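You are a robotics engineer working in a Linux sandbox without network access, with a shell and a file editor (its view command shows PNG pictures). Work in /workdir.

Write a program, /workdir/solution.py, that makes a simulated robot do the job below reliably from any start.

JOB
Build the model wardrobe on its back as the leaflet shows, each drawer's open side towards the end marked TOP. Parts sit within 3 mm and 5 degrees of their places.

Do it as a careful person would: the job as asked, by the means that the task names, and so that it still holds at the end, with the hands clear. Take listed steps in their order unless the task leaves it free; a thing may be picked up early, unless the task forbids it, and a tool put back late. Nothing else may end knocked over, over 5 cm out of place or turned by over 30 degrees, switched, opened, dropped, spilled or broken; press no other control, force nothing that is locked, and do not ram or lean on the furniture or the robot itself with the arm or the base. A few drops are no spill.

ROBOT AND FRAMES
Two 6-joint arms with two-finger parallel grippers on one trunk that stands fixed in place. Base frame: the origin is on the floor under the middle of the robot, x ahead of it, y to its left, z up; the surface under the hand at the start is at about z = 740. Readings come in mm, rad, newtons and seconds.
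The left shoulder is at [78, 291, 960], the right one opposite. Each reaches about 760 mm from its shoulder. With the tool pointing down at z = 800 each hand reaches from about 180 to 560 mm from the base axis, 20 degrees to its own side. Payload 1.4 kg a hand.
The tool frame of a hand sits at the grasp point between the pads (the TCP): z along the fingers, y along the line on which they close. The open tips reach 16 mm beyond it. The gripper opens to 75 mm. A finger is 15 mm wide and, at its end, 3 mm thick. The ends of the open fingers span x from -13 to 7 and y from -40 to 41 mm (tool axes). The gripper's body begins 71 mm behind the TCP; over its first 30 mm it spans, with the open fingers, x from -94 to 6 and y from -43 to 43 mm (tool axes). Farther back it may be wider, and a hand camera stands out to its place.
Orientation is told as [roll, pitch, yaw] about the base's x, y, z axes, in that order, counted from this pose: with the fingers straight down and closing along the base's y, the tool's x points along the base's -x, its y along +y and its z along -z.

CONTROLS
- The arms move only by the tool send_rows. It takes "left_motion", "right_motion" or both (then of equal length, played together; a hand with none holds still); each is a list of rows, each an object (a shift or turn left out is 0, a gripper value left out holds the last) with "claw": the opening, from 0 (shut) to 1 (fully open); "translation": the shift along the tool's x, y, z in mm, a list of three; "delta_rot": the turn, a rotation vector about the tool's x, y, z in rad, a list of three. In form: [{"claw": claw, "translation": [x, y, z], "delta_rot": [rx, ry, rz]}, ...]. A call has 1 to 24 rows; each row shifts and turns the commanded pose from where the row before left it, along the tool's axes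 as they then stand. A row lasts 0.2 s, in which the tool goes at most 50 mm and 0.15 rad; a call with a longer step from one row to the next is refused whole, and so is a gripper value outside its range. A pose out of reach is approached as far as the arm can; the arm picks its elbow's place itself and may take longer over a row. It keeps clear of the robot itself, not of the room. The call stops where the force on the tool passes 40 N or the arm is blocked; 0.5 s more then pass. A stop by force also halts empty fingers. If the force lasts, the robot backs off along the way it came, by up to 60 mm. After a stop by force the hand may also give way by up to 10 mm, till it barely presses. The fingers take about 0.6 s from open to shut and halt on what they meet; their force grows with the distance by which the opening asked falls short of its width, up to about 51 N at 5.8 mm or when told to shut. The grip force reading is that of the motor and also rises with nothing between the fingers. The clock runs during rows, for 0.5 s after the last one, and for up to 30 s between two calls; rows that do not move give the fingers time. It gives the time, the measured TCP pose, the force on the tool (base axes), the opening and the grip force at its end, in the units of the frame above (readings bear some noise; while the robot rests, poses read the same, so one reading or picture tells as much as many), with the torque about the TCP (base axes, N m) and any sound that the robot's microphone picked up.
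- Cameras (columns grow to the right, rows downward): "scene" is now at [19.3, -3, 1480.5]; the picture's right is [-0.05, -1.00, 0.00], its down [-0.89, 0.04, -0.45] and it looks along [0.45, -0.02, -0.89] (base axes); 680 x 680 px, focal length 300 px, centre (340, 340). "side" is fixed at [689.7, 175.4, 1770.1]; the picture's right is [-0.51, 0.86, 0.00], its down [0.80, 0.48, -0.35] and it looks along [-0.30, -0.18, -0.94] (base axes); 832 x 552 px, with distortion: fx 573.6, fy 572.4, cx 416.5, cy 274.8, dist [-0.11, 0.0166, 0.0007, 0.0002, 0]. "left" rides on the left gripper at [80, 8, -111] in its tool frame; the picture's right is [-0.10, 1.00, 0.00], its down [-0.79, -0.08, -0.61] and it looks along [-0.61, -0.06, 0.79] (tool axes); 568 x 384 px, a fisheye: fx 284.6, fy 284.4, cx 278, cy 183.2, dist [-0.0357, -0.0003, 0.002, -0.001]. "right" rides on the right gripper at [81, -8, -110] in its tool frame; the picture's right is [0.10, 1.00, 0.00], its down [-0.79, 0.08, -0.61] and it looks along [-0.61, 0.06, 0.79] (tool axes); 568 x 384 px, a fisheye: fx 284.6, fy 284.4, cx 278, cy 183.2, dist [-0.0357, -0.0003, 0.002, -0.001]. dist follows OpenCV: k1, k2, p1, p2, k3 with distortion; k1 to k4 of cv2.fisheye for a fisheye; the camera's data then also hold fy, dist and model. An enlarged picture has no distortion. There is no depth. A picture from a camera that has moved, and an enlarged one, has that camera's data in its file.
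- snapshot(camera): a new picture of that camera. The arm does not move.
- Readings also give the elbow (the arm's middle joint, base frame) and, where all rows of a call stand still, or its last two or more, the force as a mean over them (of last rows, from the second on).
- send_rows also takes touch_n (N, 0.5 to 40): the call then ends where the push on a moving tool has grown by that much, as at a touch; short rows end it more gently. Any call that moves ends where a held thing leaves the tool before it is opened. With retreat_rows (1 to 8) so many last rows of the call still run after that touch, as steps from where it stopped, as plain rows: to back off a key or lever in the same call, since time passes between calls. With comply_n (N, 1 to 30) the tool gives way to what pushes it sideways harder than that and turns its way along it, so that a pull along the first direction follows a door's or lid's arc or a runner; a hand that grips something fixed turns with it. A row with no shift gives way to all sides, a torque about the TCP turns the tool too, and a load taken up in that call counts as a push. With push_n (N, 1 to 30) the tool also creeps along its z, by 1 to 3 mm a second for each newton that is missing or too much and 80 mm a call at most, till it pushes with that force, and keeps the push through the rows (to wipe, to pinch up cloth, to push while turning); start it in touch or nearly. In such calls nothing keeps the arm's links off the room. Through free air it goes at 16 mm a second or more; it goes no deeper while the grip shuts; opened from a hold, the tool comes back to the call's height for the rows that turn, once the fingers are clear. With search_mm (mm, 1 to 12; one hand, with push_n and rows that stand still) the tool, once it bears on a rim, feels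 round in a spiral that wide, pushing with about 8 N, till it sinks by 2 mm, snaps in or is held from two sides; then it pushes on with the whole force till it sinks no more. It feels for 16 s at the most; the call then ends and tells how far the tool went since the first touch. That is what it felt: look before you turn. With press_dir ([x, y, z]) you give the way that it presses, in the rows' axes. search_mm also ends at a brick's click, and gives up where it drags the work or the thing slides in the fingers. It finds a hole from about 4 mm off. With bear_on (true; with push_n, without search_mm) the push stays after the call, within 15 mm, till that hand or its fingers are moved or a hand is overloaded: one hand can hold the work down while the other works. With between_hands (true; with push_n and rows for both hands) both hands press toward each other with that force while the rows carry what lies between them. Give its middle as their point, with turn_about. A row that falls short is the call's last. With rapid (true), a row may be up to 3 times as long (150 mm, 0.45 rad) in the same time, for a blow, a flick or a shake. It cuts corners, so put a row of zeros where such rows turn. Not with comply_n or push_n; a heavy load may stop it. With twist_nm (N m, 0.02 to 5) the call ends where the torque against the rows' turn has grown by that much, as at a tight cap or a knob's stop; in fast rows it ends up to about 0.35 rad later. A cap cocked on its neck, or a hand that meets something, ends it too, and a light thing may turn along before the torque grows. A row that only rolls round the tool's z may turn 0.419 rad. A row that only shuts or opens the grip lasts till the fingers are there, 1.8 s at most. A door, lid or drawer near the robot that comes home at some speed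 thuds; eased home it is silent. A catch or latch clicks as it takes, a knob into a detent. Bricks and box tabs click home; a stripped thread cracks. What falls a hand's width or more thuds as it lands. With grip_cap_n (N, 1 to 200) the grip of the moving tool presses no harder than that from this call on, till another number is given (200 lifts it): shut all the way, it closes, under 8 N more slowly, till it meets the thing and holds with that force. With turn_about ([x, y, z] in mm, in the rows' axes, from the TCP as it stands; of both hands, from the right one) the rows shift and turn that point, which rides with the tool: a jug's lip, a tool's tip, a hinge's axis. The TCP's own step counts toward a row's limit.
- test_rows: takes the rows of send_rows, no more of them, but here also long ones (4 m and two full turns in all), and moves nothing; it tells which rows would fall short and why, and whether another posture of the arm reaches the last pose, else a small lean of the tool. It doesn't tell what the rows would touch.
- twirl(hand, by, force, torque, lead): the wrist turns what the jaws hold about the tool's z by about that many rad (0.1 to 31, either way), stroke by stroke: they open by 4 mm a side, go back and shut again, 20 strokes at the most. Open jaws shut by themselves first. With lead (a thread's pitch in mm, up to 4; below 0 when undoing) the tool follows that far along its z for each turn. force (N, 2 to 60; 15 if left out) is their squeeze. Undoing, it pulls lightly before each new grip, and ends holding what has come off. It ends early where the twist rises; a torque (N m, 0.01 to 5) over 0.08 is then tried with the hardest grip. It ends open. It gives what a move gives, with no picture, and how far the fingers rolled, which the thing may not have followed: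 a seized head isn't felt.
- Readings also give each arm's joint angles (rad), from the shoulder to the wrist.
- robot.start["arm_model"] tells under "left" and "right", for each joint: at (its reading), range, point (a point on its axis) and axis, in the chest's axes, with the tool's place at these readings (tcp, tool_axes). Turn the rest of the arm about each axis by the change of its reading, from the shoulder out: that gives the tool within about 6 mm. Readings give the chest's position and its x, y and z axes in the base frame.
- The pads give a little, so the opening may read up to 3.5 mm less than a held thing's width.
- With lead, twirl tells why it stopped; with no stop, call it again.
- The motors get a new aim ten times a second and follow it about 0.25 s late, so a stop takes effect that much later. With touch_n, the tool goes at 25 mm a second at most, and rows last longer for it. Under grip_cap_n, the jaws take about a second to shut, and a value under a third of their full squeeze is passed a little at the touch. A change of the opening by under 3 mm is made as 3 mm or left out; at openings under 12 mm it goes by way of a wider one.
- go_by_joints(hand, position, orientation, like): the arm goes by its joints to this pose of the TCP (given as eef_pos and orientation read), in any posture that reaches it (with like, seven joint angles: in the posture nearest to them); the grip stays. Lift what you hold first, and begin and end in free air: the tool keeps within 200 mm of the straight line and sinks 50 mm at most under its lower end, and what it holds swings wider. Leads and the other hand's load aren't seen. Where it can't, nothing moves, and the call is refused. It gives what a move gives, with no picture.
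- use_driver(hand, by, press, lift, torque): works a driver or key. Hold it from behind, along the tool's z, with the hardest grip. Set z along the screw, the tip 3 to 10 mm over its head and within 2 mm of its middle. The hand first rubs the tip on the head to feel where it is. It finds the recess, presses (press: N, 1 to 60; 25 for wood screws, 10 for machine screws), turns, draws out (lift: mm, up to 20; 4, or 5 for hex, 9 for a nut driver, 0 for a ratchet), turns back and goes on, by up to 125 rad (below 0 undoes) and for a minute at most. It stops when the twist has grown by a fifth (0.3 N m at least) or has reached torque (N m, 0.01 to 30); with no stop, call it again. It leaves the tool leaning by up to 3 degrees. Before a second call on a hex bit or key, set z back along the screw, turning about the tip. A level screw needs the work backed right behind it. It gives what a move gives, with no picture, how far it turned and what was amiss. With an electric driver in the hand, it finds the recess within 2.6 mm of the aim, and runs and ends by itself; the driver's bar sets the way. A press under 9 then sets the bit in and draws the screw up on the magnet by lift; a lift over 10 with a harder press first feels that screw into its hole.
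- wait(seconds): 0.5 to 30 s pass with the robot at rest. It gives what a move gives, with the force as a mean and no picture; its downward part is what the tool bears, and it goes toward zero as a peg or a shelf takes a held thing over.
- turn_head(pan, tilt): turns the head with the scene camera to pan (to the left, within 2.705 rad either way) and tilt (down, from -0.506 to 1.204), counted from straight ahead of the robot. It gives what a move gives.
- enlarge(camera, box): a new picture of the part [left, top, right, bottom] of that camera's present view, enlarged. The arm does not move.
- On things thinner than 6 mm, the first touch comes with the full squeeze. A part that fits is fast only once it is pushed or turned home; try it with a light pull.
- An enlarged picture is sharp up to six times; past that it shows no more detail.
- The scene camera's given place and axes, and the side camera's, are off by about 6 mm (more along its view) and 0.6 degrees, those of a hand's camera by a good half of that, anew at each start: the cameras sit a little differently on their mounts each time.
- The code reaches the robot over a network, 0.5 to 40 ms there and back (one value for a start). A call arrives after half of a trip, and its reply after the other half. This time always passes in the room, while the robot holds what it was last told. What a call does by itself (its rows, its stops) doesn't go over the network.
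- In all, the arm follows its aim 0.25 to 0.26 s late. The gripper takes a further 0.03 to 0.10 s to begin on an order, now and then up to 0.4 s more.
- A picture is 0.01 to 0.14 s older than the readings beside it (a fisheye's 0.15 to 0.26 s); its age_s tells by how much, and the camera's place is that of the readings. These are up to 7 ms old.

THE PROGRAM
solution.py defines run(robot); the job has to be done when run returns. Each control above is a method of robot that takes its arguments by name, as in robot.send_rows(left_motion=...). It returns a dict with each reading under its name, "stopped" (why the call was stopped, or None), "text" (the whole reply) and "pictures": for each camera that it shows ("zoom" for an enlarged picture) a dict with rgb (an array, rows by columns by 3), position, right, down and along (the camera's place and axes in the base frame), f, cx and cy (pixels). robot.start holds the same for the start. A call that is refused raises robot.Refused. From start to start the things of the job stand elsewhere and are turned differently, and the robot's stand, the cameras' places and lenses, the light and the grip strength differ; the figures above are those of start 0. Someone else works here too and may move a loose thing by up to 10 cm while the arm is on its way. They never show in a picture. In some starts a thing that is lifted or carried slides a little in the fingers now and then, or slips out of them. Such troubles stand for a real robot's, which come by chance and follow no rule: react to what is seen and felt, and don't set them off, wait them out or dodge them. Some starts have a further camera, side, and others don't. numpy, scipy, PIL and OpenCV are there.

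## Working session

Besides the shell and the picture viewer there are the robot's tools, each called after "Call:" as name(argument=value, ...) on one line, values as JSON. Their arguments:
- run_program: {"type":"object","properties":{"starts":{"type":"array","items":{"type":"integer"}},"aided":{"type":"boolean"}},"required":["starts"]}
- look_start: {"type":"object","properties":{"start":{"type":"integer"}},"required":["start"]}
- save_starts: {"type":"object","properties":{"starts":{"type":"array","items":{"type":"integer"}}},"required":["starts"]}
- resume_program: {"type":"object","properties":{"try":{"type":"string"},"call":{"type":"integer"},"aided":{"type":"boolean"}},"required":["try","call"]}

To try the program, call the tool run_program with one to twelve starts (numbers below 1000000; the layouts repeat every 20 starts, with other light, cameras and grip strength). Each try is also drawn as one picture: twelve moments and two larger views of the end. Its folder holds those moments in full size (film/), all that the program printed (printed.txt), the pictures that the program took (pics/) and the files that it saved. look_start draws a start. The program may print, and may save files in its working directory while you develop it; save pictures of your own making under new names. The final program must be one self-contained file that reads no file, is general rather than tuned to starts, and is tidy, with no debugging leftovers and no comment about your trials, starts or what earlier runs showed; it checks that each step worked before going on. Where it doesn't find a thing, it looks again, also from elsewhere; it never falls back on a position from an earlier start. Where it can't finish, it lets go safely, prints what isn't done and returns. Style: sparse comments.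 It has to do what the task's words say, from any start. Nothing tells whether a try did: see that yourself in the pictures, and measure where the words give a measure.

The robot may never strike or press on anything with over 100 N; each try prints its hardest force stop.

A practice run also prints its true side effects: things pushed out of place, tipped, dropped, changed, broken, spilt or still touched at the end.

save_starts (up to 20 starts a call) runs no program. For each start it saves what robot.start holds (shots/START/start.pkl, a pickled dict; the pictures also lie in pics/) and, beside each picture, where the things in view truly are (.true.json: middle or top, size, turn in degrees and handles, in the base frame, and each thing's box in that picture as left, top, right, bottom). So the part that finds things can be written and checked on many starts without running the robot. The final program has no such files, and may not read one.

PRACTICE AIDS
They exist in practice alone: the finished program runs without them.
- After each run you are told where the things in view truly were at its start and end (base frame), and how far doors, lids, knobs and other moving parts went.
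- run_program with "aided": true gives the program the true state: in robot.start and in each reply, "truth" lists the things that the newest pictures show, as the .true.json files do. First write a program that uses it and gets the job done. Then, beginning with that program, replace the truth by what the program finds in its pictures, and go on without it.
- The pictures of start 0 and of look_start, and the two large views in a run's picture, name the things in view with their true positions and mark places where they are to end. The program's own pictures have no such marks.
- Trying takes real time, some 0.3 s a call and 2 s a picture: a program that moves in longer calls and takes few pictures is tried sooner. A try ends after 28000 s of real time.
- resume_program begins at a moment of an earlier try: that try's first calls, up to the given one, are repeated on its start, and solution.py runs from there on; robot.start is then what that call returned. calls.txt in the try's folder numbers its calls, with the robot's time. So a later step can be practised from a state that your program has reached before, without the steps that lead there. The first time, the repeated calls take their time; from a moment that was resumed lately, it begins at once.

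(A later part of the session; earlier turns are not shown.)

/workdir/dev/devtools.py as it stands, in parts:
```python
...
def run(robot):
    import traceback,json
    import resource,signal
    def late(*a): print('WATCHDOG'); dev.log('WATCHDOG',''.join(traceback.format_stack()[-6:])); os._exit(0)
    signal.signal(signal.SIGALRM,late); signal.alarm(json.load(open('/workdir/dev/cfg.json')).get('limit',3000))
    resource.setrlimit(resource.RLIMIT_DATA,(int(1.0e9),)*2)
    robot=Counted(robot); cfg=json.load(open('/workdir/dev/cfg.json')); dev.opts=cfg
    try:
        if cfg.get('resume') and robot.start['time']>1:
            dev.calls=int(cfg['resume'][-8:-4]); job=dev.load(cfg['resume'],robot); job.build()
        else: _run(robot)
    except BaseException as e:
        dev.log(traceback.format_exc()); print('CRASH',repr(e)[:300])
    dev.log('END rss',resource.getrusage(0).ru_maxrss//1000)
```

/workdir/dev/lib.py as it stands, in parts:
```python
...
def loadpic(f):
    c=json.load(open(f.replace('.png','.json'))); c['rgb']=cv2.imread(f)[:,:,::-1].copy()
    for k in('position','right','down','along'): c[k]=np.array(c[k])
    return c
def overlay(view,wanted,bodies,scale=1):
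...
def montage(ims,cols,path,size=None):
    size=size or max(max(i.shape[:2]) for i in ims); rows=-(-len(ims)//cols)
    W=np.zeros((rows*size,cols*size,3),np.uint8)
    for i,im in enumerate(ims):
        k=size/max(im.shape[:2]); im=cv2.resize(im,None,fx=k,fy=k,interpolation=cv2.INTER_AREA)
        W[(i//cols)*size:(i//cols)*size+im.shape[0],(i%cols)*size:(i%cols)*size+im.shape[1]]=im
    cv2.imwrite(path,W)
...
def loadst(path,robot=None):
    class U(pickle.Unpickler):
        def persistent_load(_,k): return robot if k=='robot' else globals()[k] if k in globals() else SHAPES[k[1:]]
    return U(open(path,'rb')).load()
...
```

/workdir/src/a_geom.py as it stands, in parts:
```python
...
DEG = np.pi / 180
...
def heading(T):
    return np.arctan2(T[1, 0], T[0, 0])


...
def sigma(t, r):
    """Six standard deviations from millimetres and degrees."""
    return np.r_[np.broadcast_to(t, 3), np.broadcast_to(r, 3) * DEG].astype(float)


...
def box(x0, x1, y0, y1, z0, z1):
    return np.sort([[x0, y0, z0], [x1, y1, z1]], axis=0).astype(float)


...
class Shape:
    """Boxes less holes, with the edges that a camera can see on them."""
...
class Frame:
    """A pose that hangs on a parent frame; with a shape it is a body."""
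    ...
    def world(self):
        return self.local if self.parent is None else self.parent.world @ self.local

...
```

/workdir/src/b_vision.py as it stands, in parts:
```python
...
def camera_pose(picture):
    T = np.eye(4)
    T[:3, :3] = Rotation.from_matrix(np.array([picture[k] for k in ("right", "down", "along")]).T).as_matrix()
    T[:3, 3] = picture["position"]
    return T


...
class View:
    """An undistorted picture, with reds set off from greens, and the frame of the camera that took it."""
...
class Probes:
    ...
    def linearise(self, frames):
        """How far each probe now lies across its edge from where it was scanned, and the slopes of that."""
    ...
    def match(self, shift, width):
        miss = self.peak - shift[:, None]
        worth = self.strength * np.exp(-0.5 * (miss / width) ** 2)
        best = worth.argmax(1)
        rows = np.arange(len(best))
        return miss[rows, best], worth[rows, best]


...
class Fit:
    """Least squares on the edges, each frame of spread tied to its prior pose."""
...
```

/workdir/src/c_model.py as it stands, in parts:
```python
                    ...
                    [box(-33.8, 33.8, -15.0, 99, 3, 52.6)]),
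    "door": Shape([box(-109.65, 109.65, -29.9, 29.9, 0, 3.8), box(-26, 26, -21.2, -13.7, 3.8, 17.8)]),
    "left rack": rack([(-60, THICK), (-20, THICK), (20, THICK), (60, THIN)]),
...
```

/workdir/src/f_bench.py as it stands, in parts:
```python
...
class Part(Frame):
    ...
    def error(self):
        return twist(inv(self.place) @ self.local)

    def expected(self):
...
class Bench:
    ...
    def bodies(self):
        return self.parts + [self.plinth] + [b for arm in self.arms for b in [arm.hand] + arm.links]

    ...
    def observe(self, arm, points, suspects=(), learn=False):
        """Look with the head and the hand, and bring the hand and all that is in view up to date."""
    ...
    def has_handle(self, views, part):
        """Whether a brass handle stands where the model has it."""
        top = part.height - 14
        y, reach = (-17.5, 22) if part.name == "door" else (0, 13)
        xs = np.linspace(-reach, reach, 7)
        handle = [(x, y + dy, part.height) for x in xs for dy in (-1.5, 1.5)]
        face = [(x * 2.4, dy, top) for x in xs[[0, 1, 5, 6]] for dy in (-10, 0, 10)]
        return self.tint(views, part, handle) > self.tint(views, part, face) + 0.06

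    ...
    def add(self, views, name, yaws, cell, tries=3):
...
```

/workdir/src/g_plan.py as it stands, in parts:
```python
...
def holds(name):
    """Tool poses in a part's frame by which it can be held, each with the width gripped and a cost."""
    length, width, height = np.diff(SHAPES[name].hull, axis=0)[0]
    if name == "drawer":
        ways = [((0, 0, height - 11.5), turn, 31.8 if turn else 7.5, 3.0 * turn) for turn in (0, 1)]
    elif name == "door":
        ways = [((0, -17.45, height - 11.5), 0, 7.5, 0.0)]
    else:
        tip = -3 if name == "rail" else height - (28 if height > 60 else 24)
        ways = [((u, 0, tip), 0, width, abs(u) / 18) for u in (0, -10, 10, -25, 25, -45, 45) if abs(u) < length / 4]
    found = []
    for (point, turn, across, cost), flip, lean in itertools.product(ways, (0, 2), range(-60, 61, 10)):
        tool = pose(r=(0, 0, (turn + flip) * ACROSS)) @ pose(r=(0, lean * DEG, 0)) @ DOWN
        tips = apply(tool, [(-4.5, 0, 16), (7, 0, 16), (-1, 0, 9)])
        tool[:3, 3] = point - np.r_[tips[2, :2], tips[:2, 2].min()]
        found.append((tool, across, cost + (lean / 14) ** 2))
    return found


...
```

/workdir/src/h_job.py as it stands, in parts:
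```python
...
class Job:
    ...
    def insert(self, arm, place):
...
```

View /tmp/a.jpg

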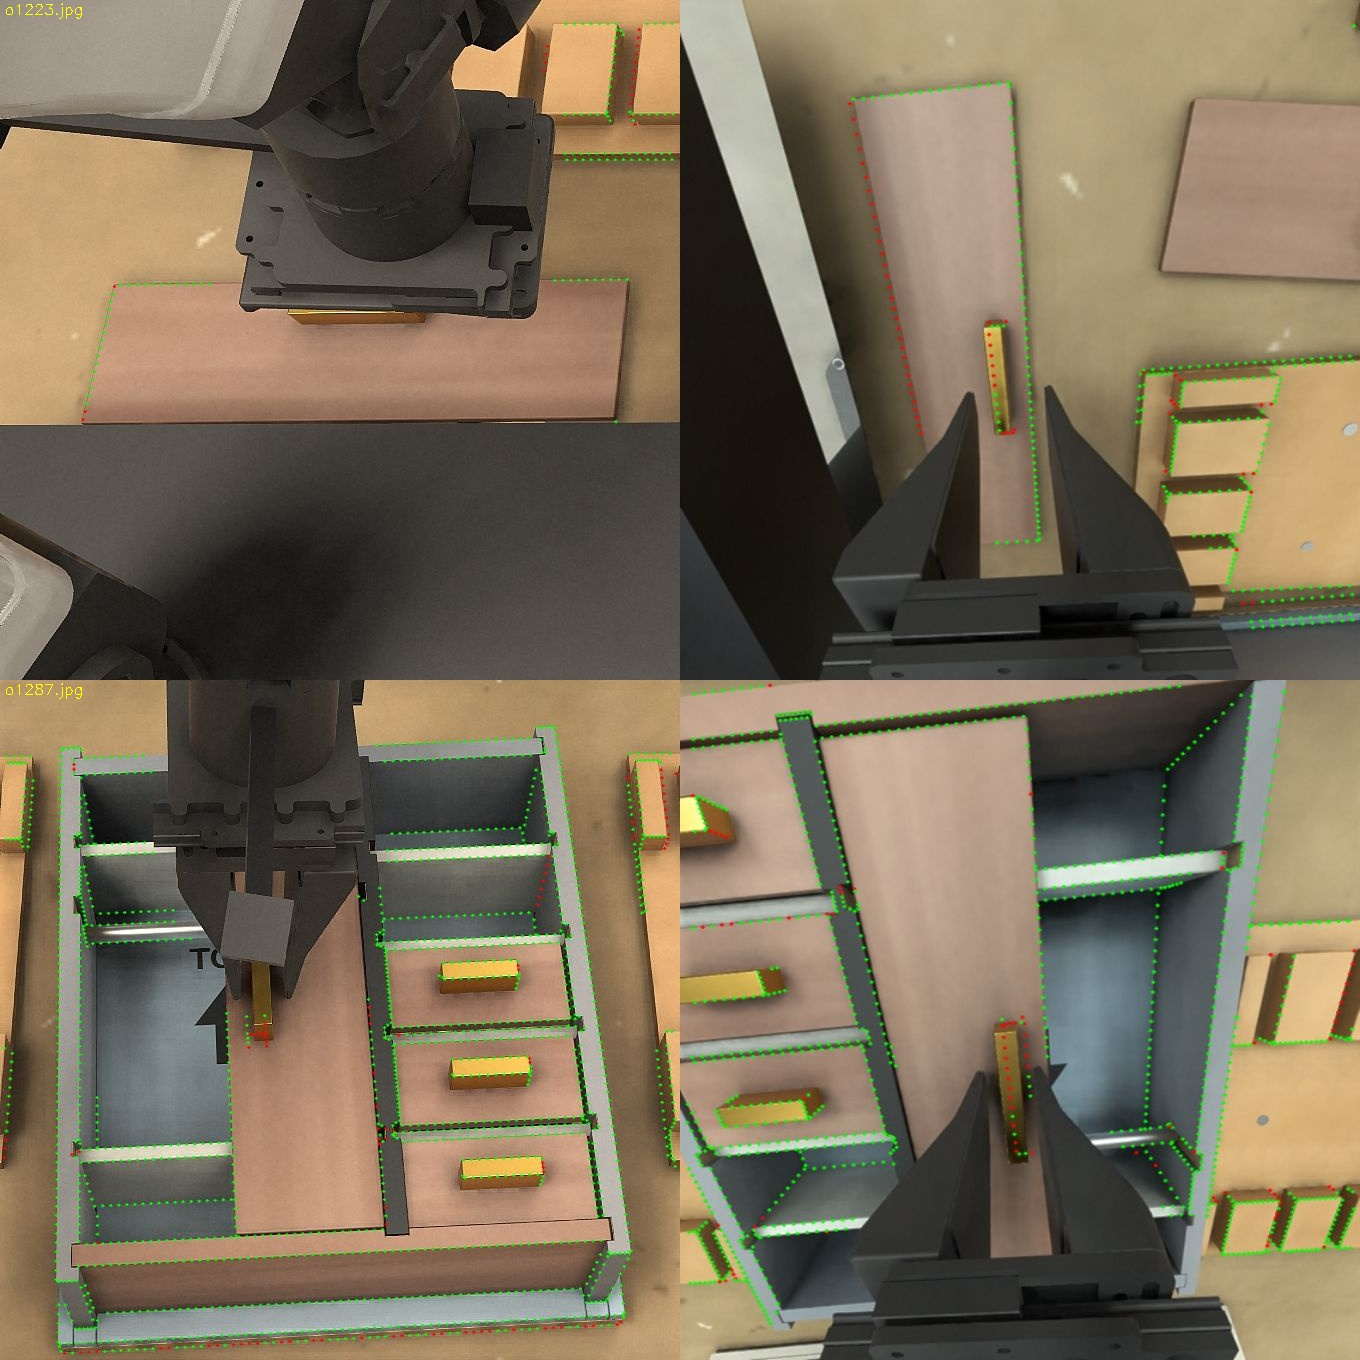

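```bash
cd /workdir; cat >> dev/lib.py <<'E'
class Replay:
    """A robot that hands out the saved pictures of a run from call n on."""
    def __init__(s,run,n): s.run,s.n=run,n
    def enlarge(s,**kw):
        f='%s/pics/%03d_zoom.png'%(s.run,s.n); s.n+=1
        return {'pictures':{'zoom':loadpic(f)}}
def replay(run,n,off=0):
    """Redo the observation that ended with call n; gives bench, arm, views, fit."""
    robot=Replay(run,n-1-off); bench,arm,points,suspects,learn,_=loadst('%s/st%04d.pkl'%(run,n),robot)
    def overhead(points):
        pic=robot.enlarge()['pictures']['zoom']; bench.head.local=camera_pose(pic); return View(pic,bench.eye)
    bench.overhead=overhead
    fit=bench.observe(arm,points,suspects,learn)
    return bench,arm,[p.view for p in fit.probes],fit
E
ls runs/013_start0/pics | grep "^12[23]" | tr '\n' ' '; cat > /tmp/t.py <<'E'
import sys; sys.path.insert(0,'/workdir/dev')
from lib import *
from scipy.optimize import least_squares
R='runs/013_start0'
S=[replay(R,n) for n in (1223,1226,1229,1287)]
def shape(p):
    L,W,t,hy,hl,hw,hh=p
    return Shape([box(-L/2,L/2,-W/2,W/2,0,t),box(-hl/2,hl/2,hy-hw/2,hy+hw/2,t,t+hh)])
doors=[[p for p in b.parts if p.name=='door'][0] for b,*_ in S]
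for d in doors: print(d.world[:3,3],heading(d.world)/DEG)
b=S[3][0]; doors[3].local=doors[3].place.copy()
for d in doors[:3]: d.local=d.expected()
def score(p,wide):
    tot=0;n=0
    sh=shape(p)
    for (b,arm,views,_),d in zip(S,doors):
        d.shape=sh; kept=d.local
        f=Fit(views,[d],b.bodies(),{d:sigma((3,3,0.01),(0.01,0.01,1))})
        for pr in f.probes:
            m,w=pr.match(pr.linearise([])[0],wide); tot+=(w/np.sqrt(1+pr.crowd/12)).sum(); n+=(1/np.sqrt(1+pr.crowd/12)).sum()
    return tot/n
p=np.array([219.3,59.8,3.8,-15,52,7.5,14])
for wide,step in((1.5,1),(1,0.5),(0.7,0.25)):
    for k in (3,1,0,4,6,5,2):
        c=[(score(p+np.eye(7)[k]*s*step,wide),s) for s in(-2,-1,0,1,2)]
        p[k]+=max(c)[1]*step
    print(p,max(c)[0])
score(p,1)
ims=[overlay(v,[d],b.bodies(),1) for (b,a,vs,_),d in zip(S,doors) for v in vs]
print(doors[3].error())
montage([ims[i] for i in(1,3,6,7)],2,'/tmp/a.jpg',700)
E
time OMP_NUM_THREADS=1 timeout 500 python3 /tmp/t.py
```

```text
1220_zoom.json 1220_zoom.png 1222_zoom.json 1222_zoom.png 1223_zoom.json 1223_zoom.png 1226_zoom.json 1226_zoom.png 1227_zoom.json 1227_zoom.png 1232_zoom.json 1232_zoom.png 1233_zoom.json 1233_zoom.png 1235_zoom.json 1235_zoom.png 1236_zoom.json 1236_zoom.png 1238_zoom.json 1238_zoom.png 1239_zoom.json 1239_zoom.png Traceback (most recent call last):
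  File "/tmp/t.py", line 5, in <module>
    S=[replay(R,n) for n in (1223,1226,1229,1287)]
       ~~~~~~^^^^^
  File "/workdir/dev/lib.py", line 68, in replay
    fit=bench.observe(arm,points,suspects,learn)
  File "/workdir/src/f_bench.py", line 158, in observe
    raise Trouble("the hand camera's picture doesn't match the bench")
lib.Trouble: the hand camera's picture doesn't match the bench

real	0m2.036s
user	0m1.592s
sys	0m0.204s
```

```bash
cd /workdir; python3 - <<'E'
p='dev/lib.py'; s=open(p).read()
s=s.replace("f='%s/pics/%03d_zoom.png'%(s.run,s.n); s.n+=1","f=sorted(glob.glob(s.run+'/pics/*_zoom.png'),key=lambda f:int(f.split('/')[-1].split('_')[0]))[s.n]; s.n+=1")
s=s.replace("robot=Replay(run,n-1-off); bench,arm,points,suspects,learn,_=loadst('%s/st%04d.pkl'%(run,n),robot)","robot=Replay(run,0); bench,arm,points,suspects,learn,robot.n=loadst('%s/st%04d.pkl'%(run,n),robot)")
open(p,'w').write(s)
E
time OMP_NUM_THREADS=1 timeout 500 python3 /tmp/t.py
```

```text
[220.39 288.69 740.02] 90.46687510936265
[220.47 289.1  739.85] 90.5097109589693
[220.39 289.17 739.93] 90.49162358611879
[360.74  -1.09 806.45] -176.91608516850297
[221.3  59.8   2.8 -15.   52.    7.5  16. ] 0.8715897028300346
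[221.3  59.8   3.3 -15.   53.    7.5  16. ] 0.8049075612542834
[220.8   59.8    3.55 -15.    52.5    7.75  15.5 ] 0.7079193971436268
[ 1.11  0.54  0.02 -0.   -0.   -0.  ]
real	0m33.898s
user	0m33.757s
sys	0m0.095s
```

View /tmp/a.jpg

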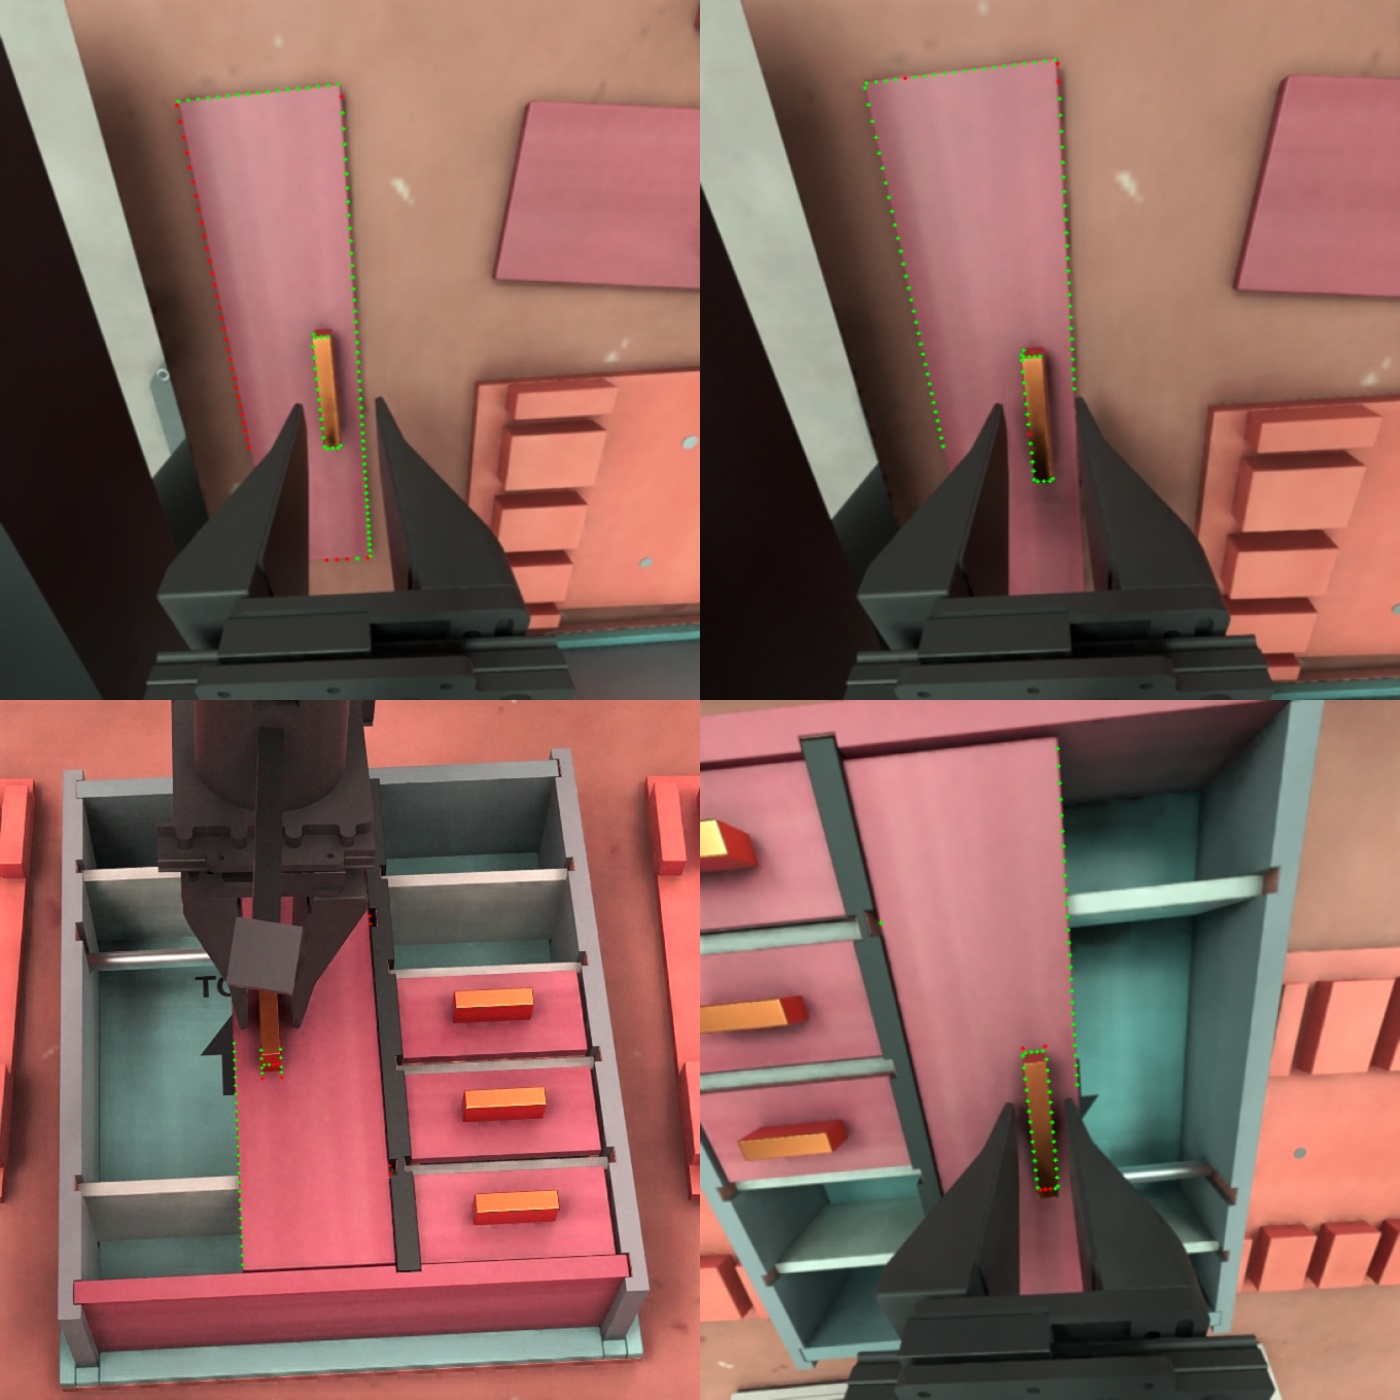

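```bash
cd /workdir; sed -i 's/box(-26, 26, -21.2, -13.7, 3.8, 17.8)/box(-26, 26, -18.7, -11.2, 3.8, 17.8)/' src/c_model.py; sed -i 's/(-17.5, 22) if/(-15, 22) if/' src/f_bench.py; sed -i 's/(0, -17.45, height/(0, -14.95, height/' src/g_plan.py; cat > /tmp/t.py <<'E'
import sys; sys.path.insert(0,'/workdir/dev')
from lib import *
R='runs/013_start0'
S=[replay(R,n) for n in (1223,1226,1229,1287)]
def shape(p):
    L,W,t,hy,hl,hw,hh=p
    return Shape([box(-L/2,L/2,-W/2,W/2,0,t),box(-hl/2,hl/2,hy-hw/2,hy+hw/2,t,t+hh)])
doors=[[p for p in b.parts if p.name=='door'][0] for b,*_ in S]
doors[3].local=doors[3].place.copy()
for d in doors[:3]: d.local=d.expected()
S=[(b,vs) for b,a,vs,f in S]
job=loadst(R+'/ck0086.pkl'); b=job.bench
rp=Replay(R,0); 
for k in range(6):
    pic=rp.enlarge()['pictures']['zoom']
    if k in(2,5):
        h=Frame(camera_pose(pic)); v=View(pic,Frame(b.eye.local,h))
        if k==2: tv=[v]
        else: tv.append(v)
b.parts=[p for p in b.parts if p.name!='back']; b.arms=[]
dA=b.add(tv,'door',(-np.pi,np.pi),3,8); print(dA and dA.world)
S.append((b,tv)); doors.append(dA)
b4=loadst(R+'/ck1290.pkl').bench; b4.arms=[]
n=len(glob.glob(R+'/pics/*_zoom.png')); pic=Replay(R,n-1).enlarge()['pictures']['zoom']; b4.head.local=camera_pose(pic)
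d=[p for p in b4.parts if p.name=='door'][0]; d.local=d.place.copy(); S.append((b4,[View(pic,b4.eye)])); doors.append(d)
def score(p,wide,only=None):
    tot=0;n=0
    sh=shape(p)
    for i,((b,views),d) in enumerate(zip(S,doors)):
        if only and i not in only: continue
        d.shape=sh
        f=Fit(views,[d],b.bodies(),{d:sigma((3,3,0.01),(0.01,0.01,1))},widths=((1.4,1,0.7),))
        for pr in f.probes:
            m,w=pr.match(pr.linearise([])[0],wide); tot+=(w/np.sqrt(1+pr.crowd/12)).sum(); n+=(1/np.sqrt(1+pr.crowd/12)).sum()
    return tot/n
p=np.array([219.3,59.8,3.8,-15,52,7.5,14])
for only in ([0,1,2],[4],[3,5]):
  for k in range(7):
    print(only,k,p[k],np.array([score(p+np.eye(7)[k]*s,0.7,only) for s in(-2,-1,-0.5,0,0.5,1,2)]))
score(p,1)
montage([overlay(S[4][1][0],[dA],S[4][0].bodies(),2),overlay(S[4][1][1],[dA],S[4][0].bodies(),2)],2,'/tmp/a.jpg',900)
E
time OMP_NUM_THREADS=1 timeout 500 python3 /tmp/t.py
```

```text
[[  0.99   0.11   0.01 423.75]
 [ -0.11   0.99   0.04 348.31]
 [ -0.01  -0.04   1.   739.65]
 [  0.     0.     0.     1.  ]]
[0, 1, 2] 0 219.3 [0.62 0.67 0.68 0.69 0.69 0.68 0.67]
[0, 1, 2] 1 59.8 [0.4  0.68 0.76 0.66 0.58 0.57 0.52]
[0, 1, 2] 2 3.8 [0.61 0.68 0.71 0.69 0.66 0.63 0.59]
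[0, 1, 2] 3 -15.0 [0.63 0.65 0.67 0.7  0.67 0.61 0.6 ]
[0, 1, 2] 4 52.0 [0.68 0.68 0.68 0.67 0.66 0.66 0.68]
[0, 1, 2] 5 7.5 [0.66 0.67 0.69 0.7  0.7  0.67 0.64]
[0, 1, 2] 6 14.0 [0.68 0.7  0.7  0.7  0.71 0.7  0.71]
[4] 0 219.3 [0.71 0.74 0.74 0.75 0.74 0.71 0.69]
[4] 1 59.8 [0.75 0.77 0.75 0.73 0.7  0.64 0.5 ]
[4] 2 3.8 [0.76 0.75 0.76 0.76 0.76 0.78 0.79]
[4] 3 -15.0 [0.39 0.6  0.66 0.77 0.74 0.8  0.56]
[4] 4 52.0 [0.66 0.69 0.73 0.75 0.76 0.75 0.69]
[4] 5 7.5 [0.64 0.64 0.7  0.75 0.79 0.79 0.66]
[4] 6 14.0 [0.51 0.63 0.69 0.76 0.76 0.76 0.79]
[3, 5] 0 219.3 [0.75 0.69 0.7  0.7  0.7  0.7  0.7 ]
[3, 5] 1 59.8 [0.42 0.49 0.6  0.67 0.7  0.65 0.52]
[3, 5] 2 3.8 [0.65 0.65 0.68 0.68 0.69 0.69 0.66]
[3, 5] 3 -15.0 [0.45 0.44 0.55 0.69 0.67 0.48 0.48]
[3, 5] 4 52.0 [0.68 0.69 0.69 0.68 0.68 0.68 0.68]
[3, 5] 5 7.5 [0.41 0.58 0.63 0.68 0.65 0.56 0.39]
[3, 5] 6 14.0 [0.71 0.69 0.68 0.68 0.68 0.68 0.68]
real	0m13.980s
user	0m13.744s
sys	0m0.209s
```

```bash
cd /workdir; sed -i 's/box(-109.65, 109.65, -29.9, 29.9, 0, 3.8), box(-26, 26, -18.7, -11.2, 3.8, 17.8)/box(-109.65, 109.65, -29.75, 29.75, 0, 3.8), box(-26, 26, -18.65, -11.15, 3.8, 17.8)/' src/c_model.py; python3 -c "
import cv2
im=cv2.imread('runs/013_start1/film.png'); print(im.shape); h=im.shape[0]; cv2.imwrite('/tmp/a.jpg',im[int(h*0.52):])"
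```

```text
(1000, 1280, 3)
```

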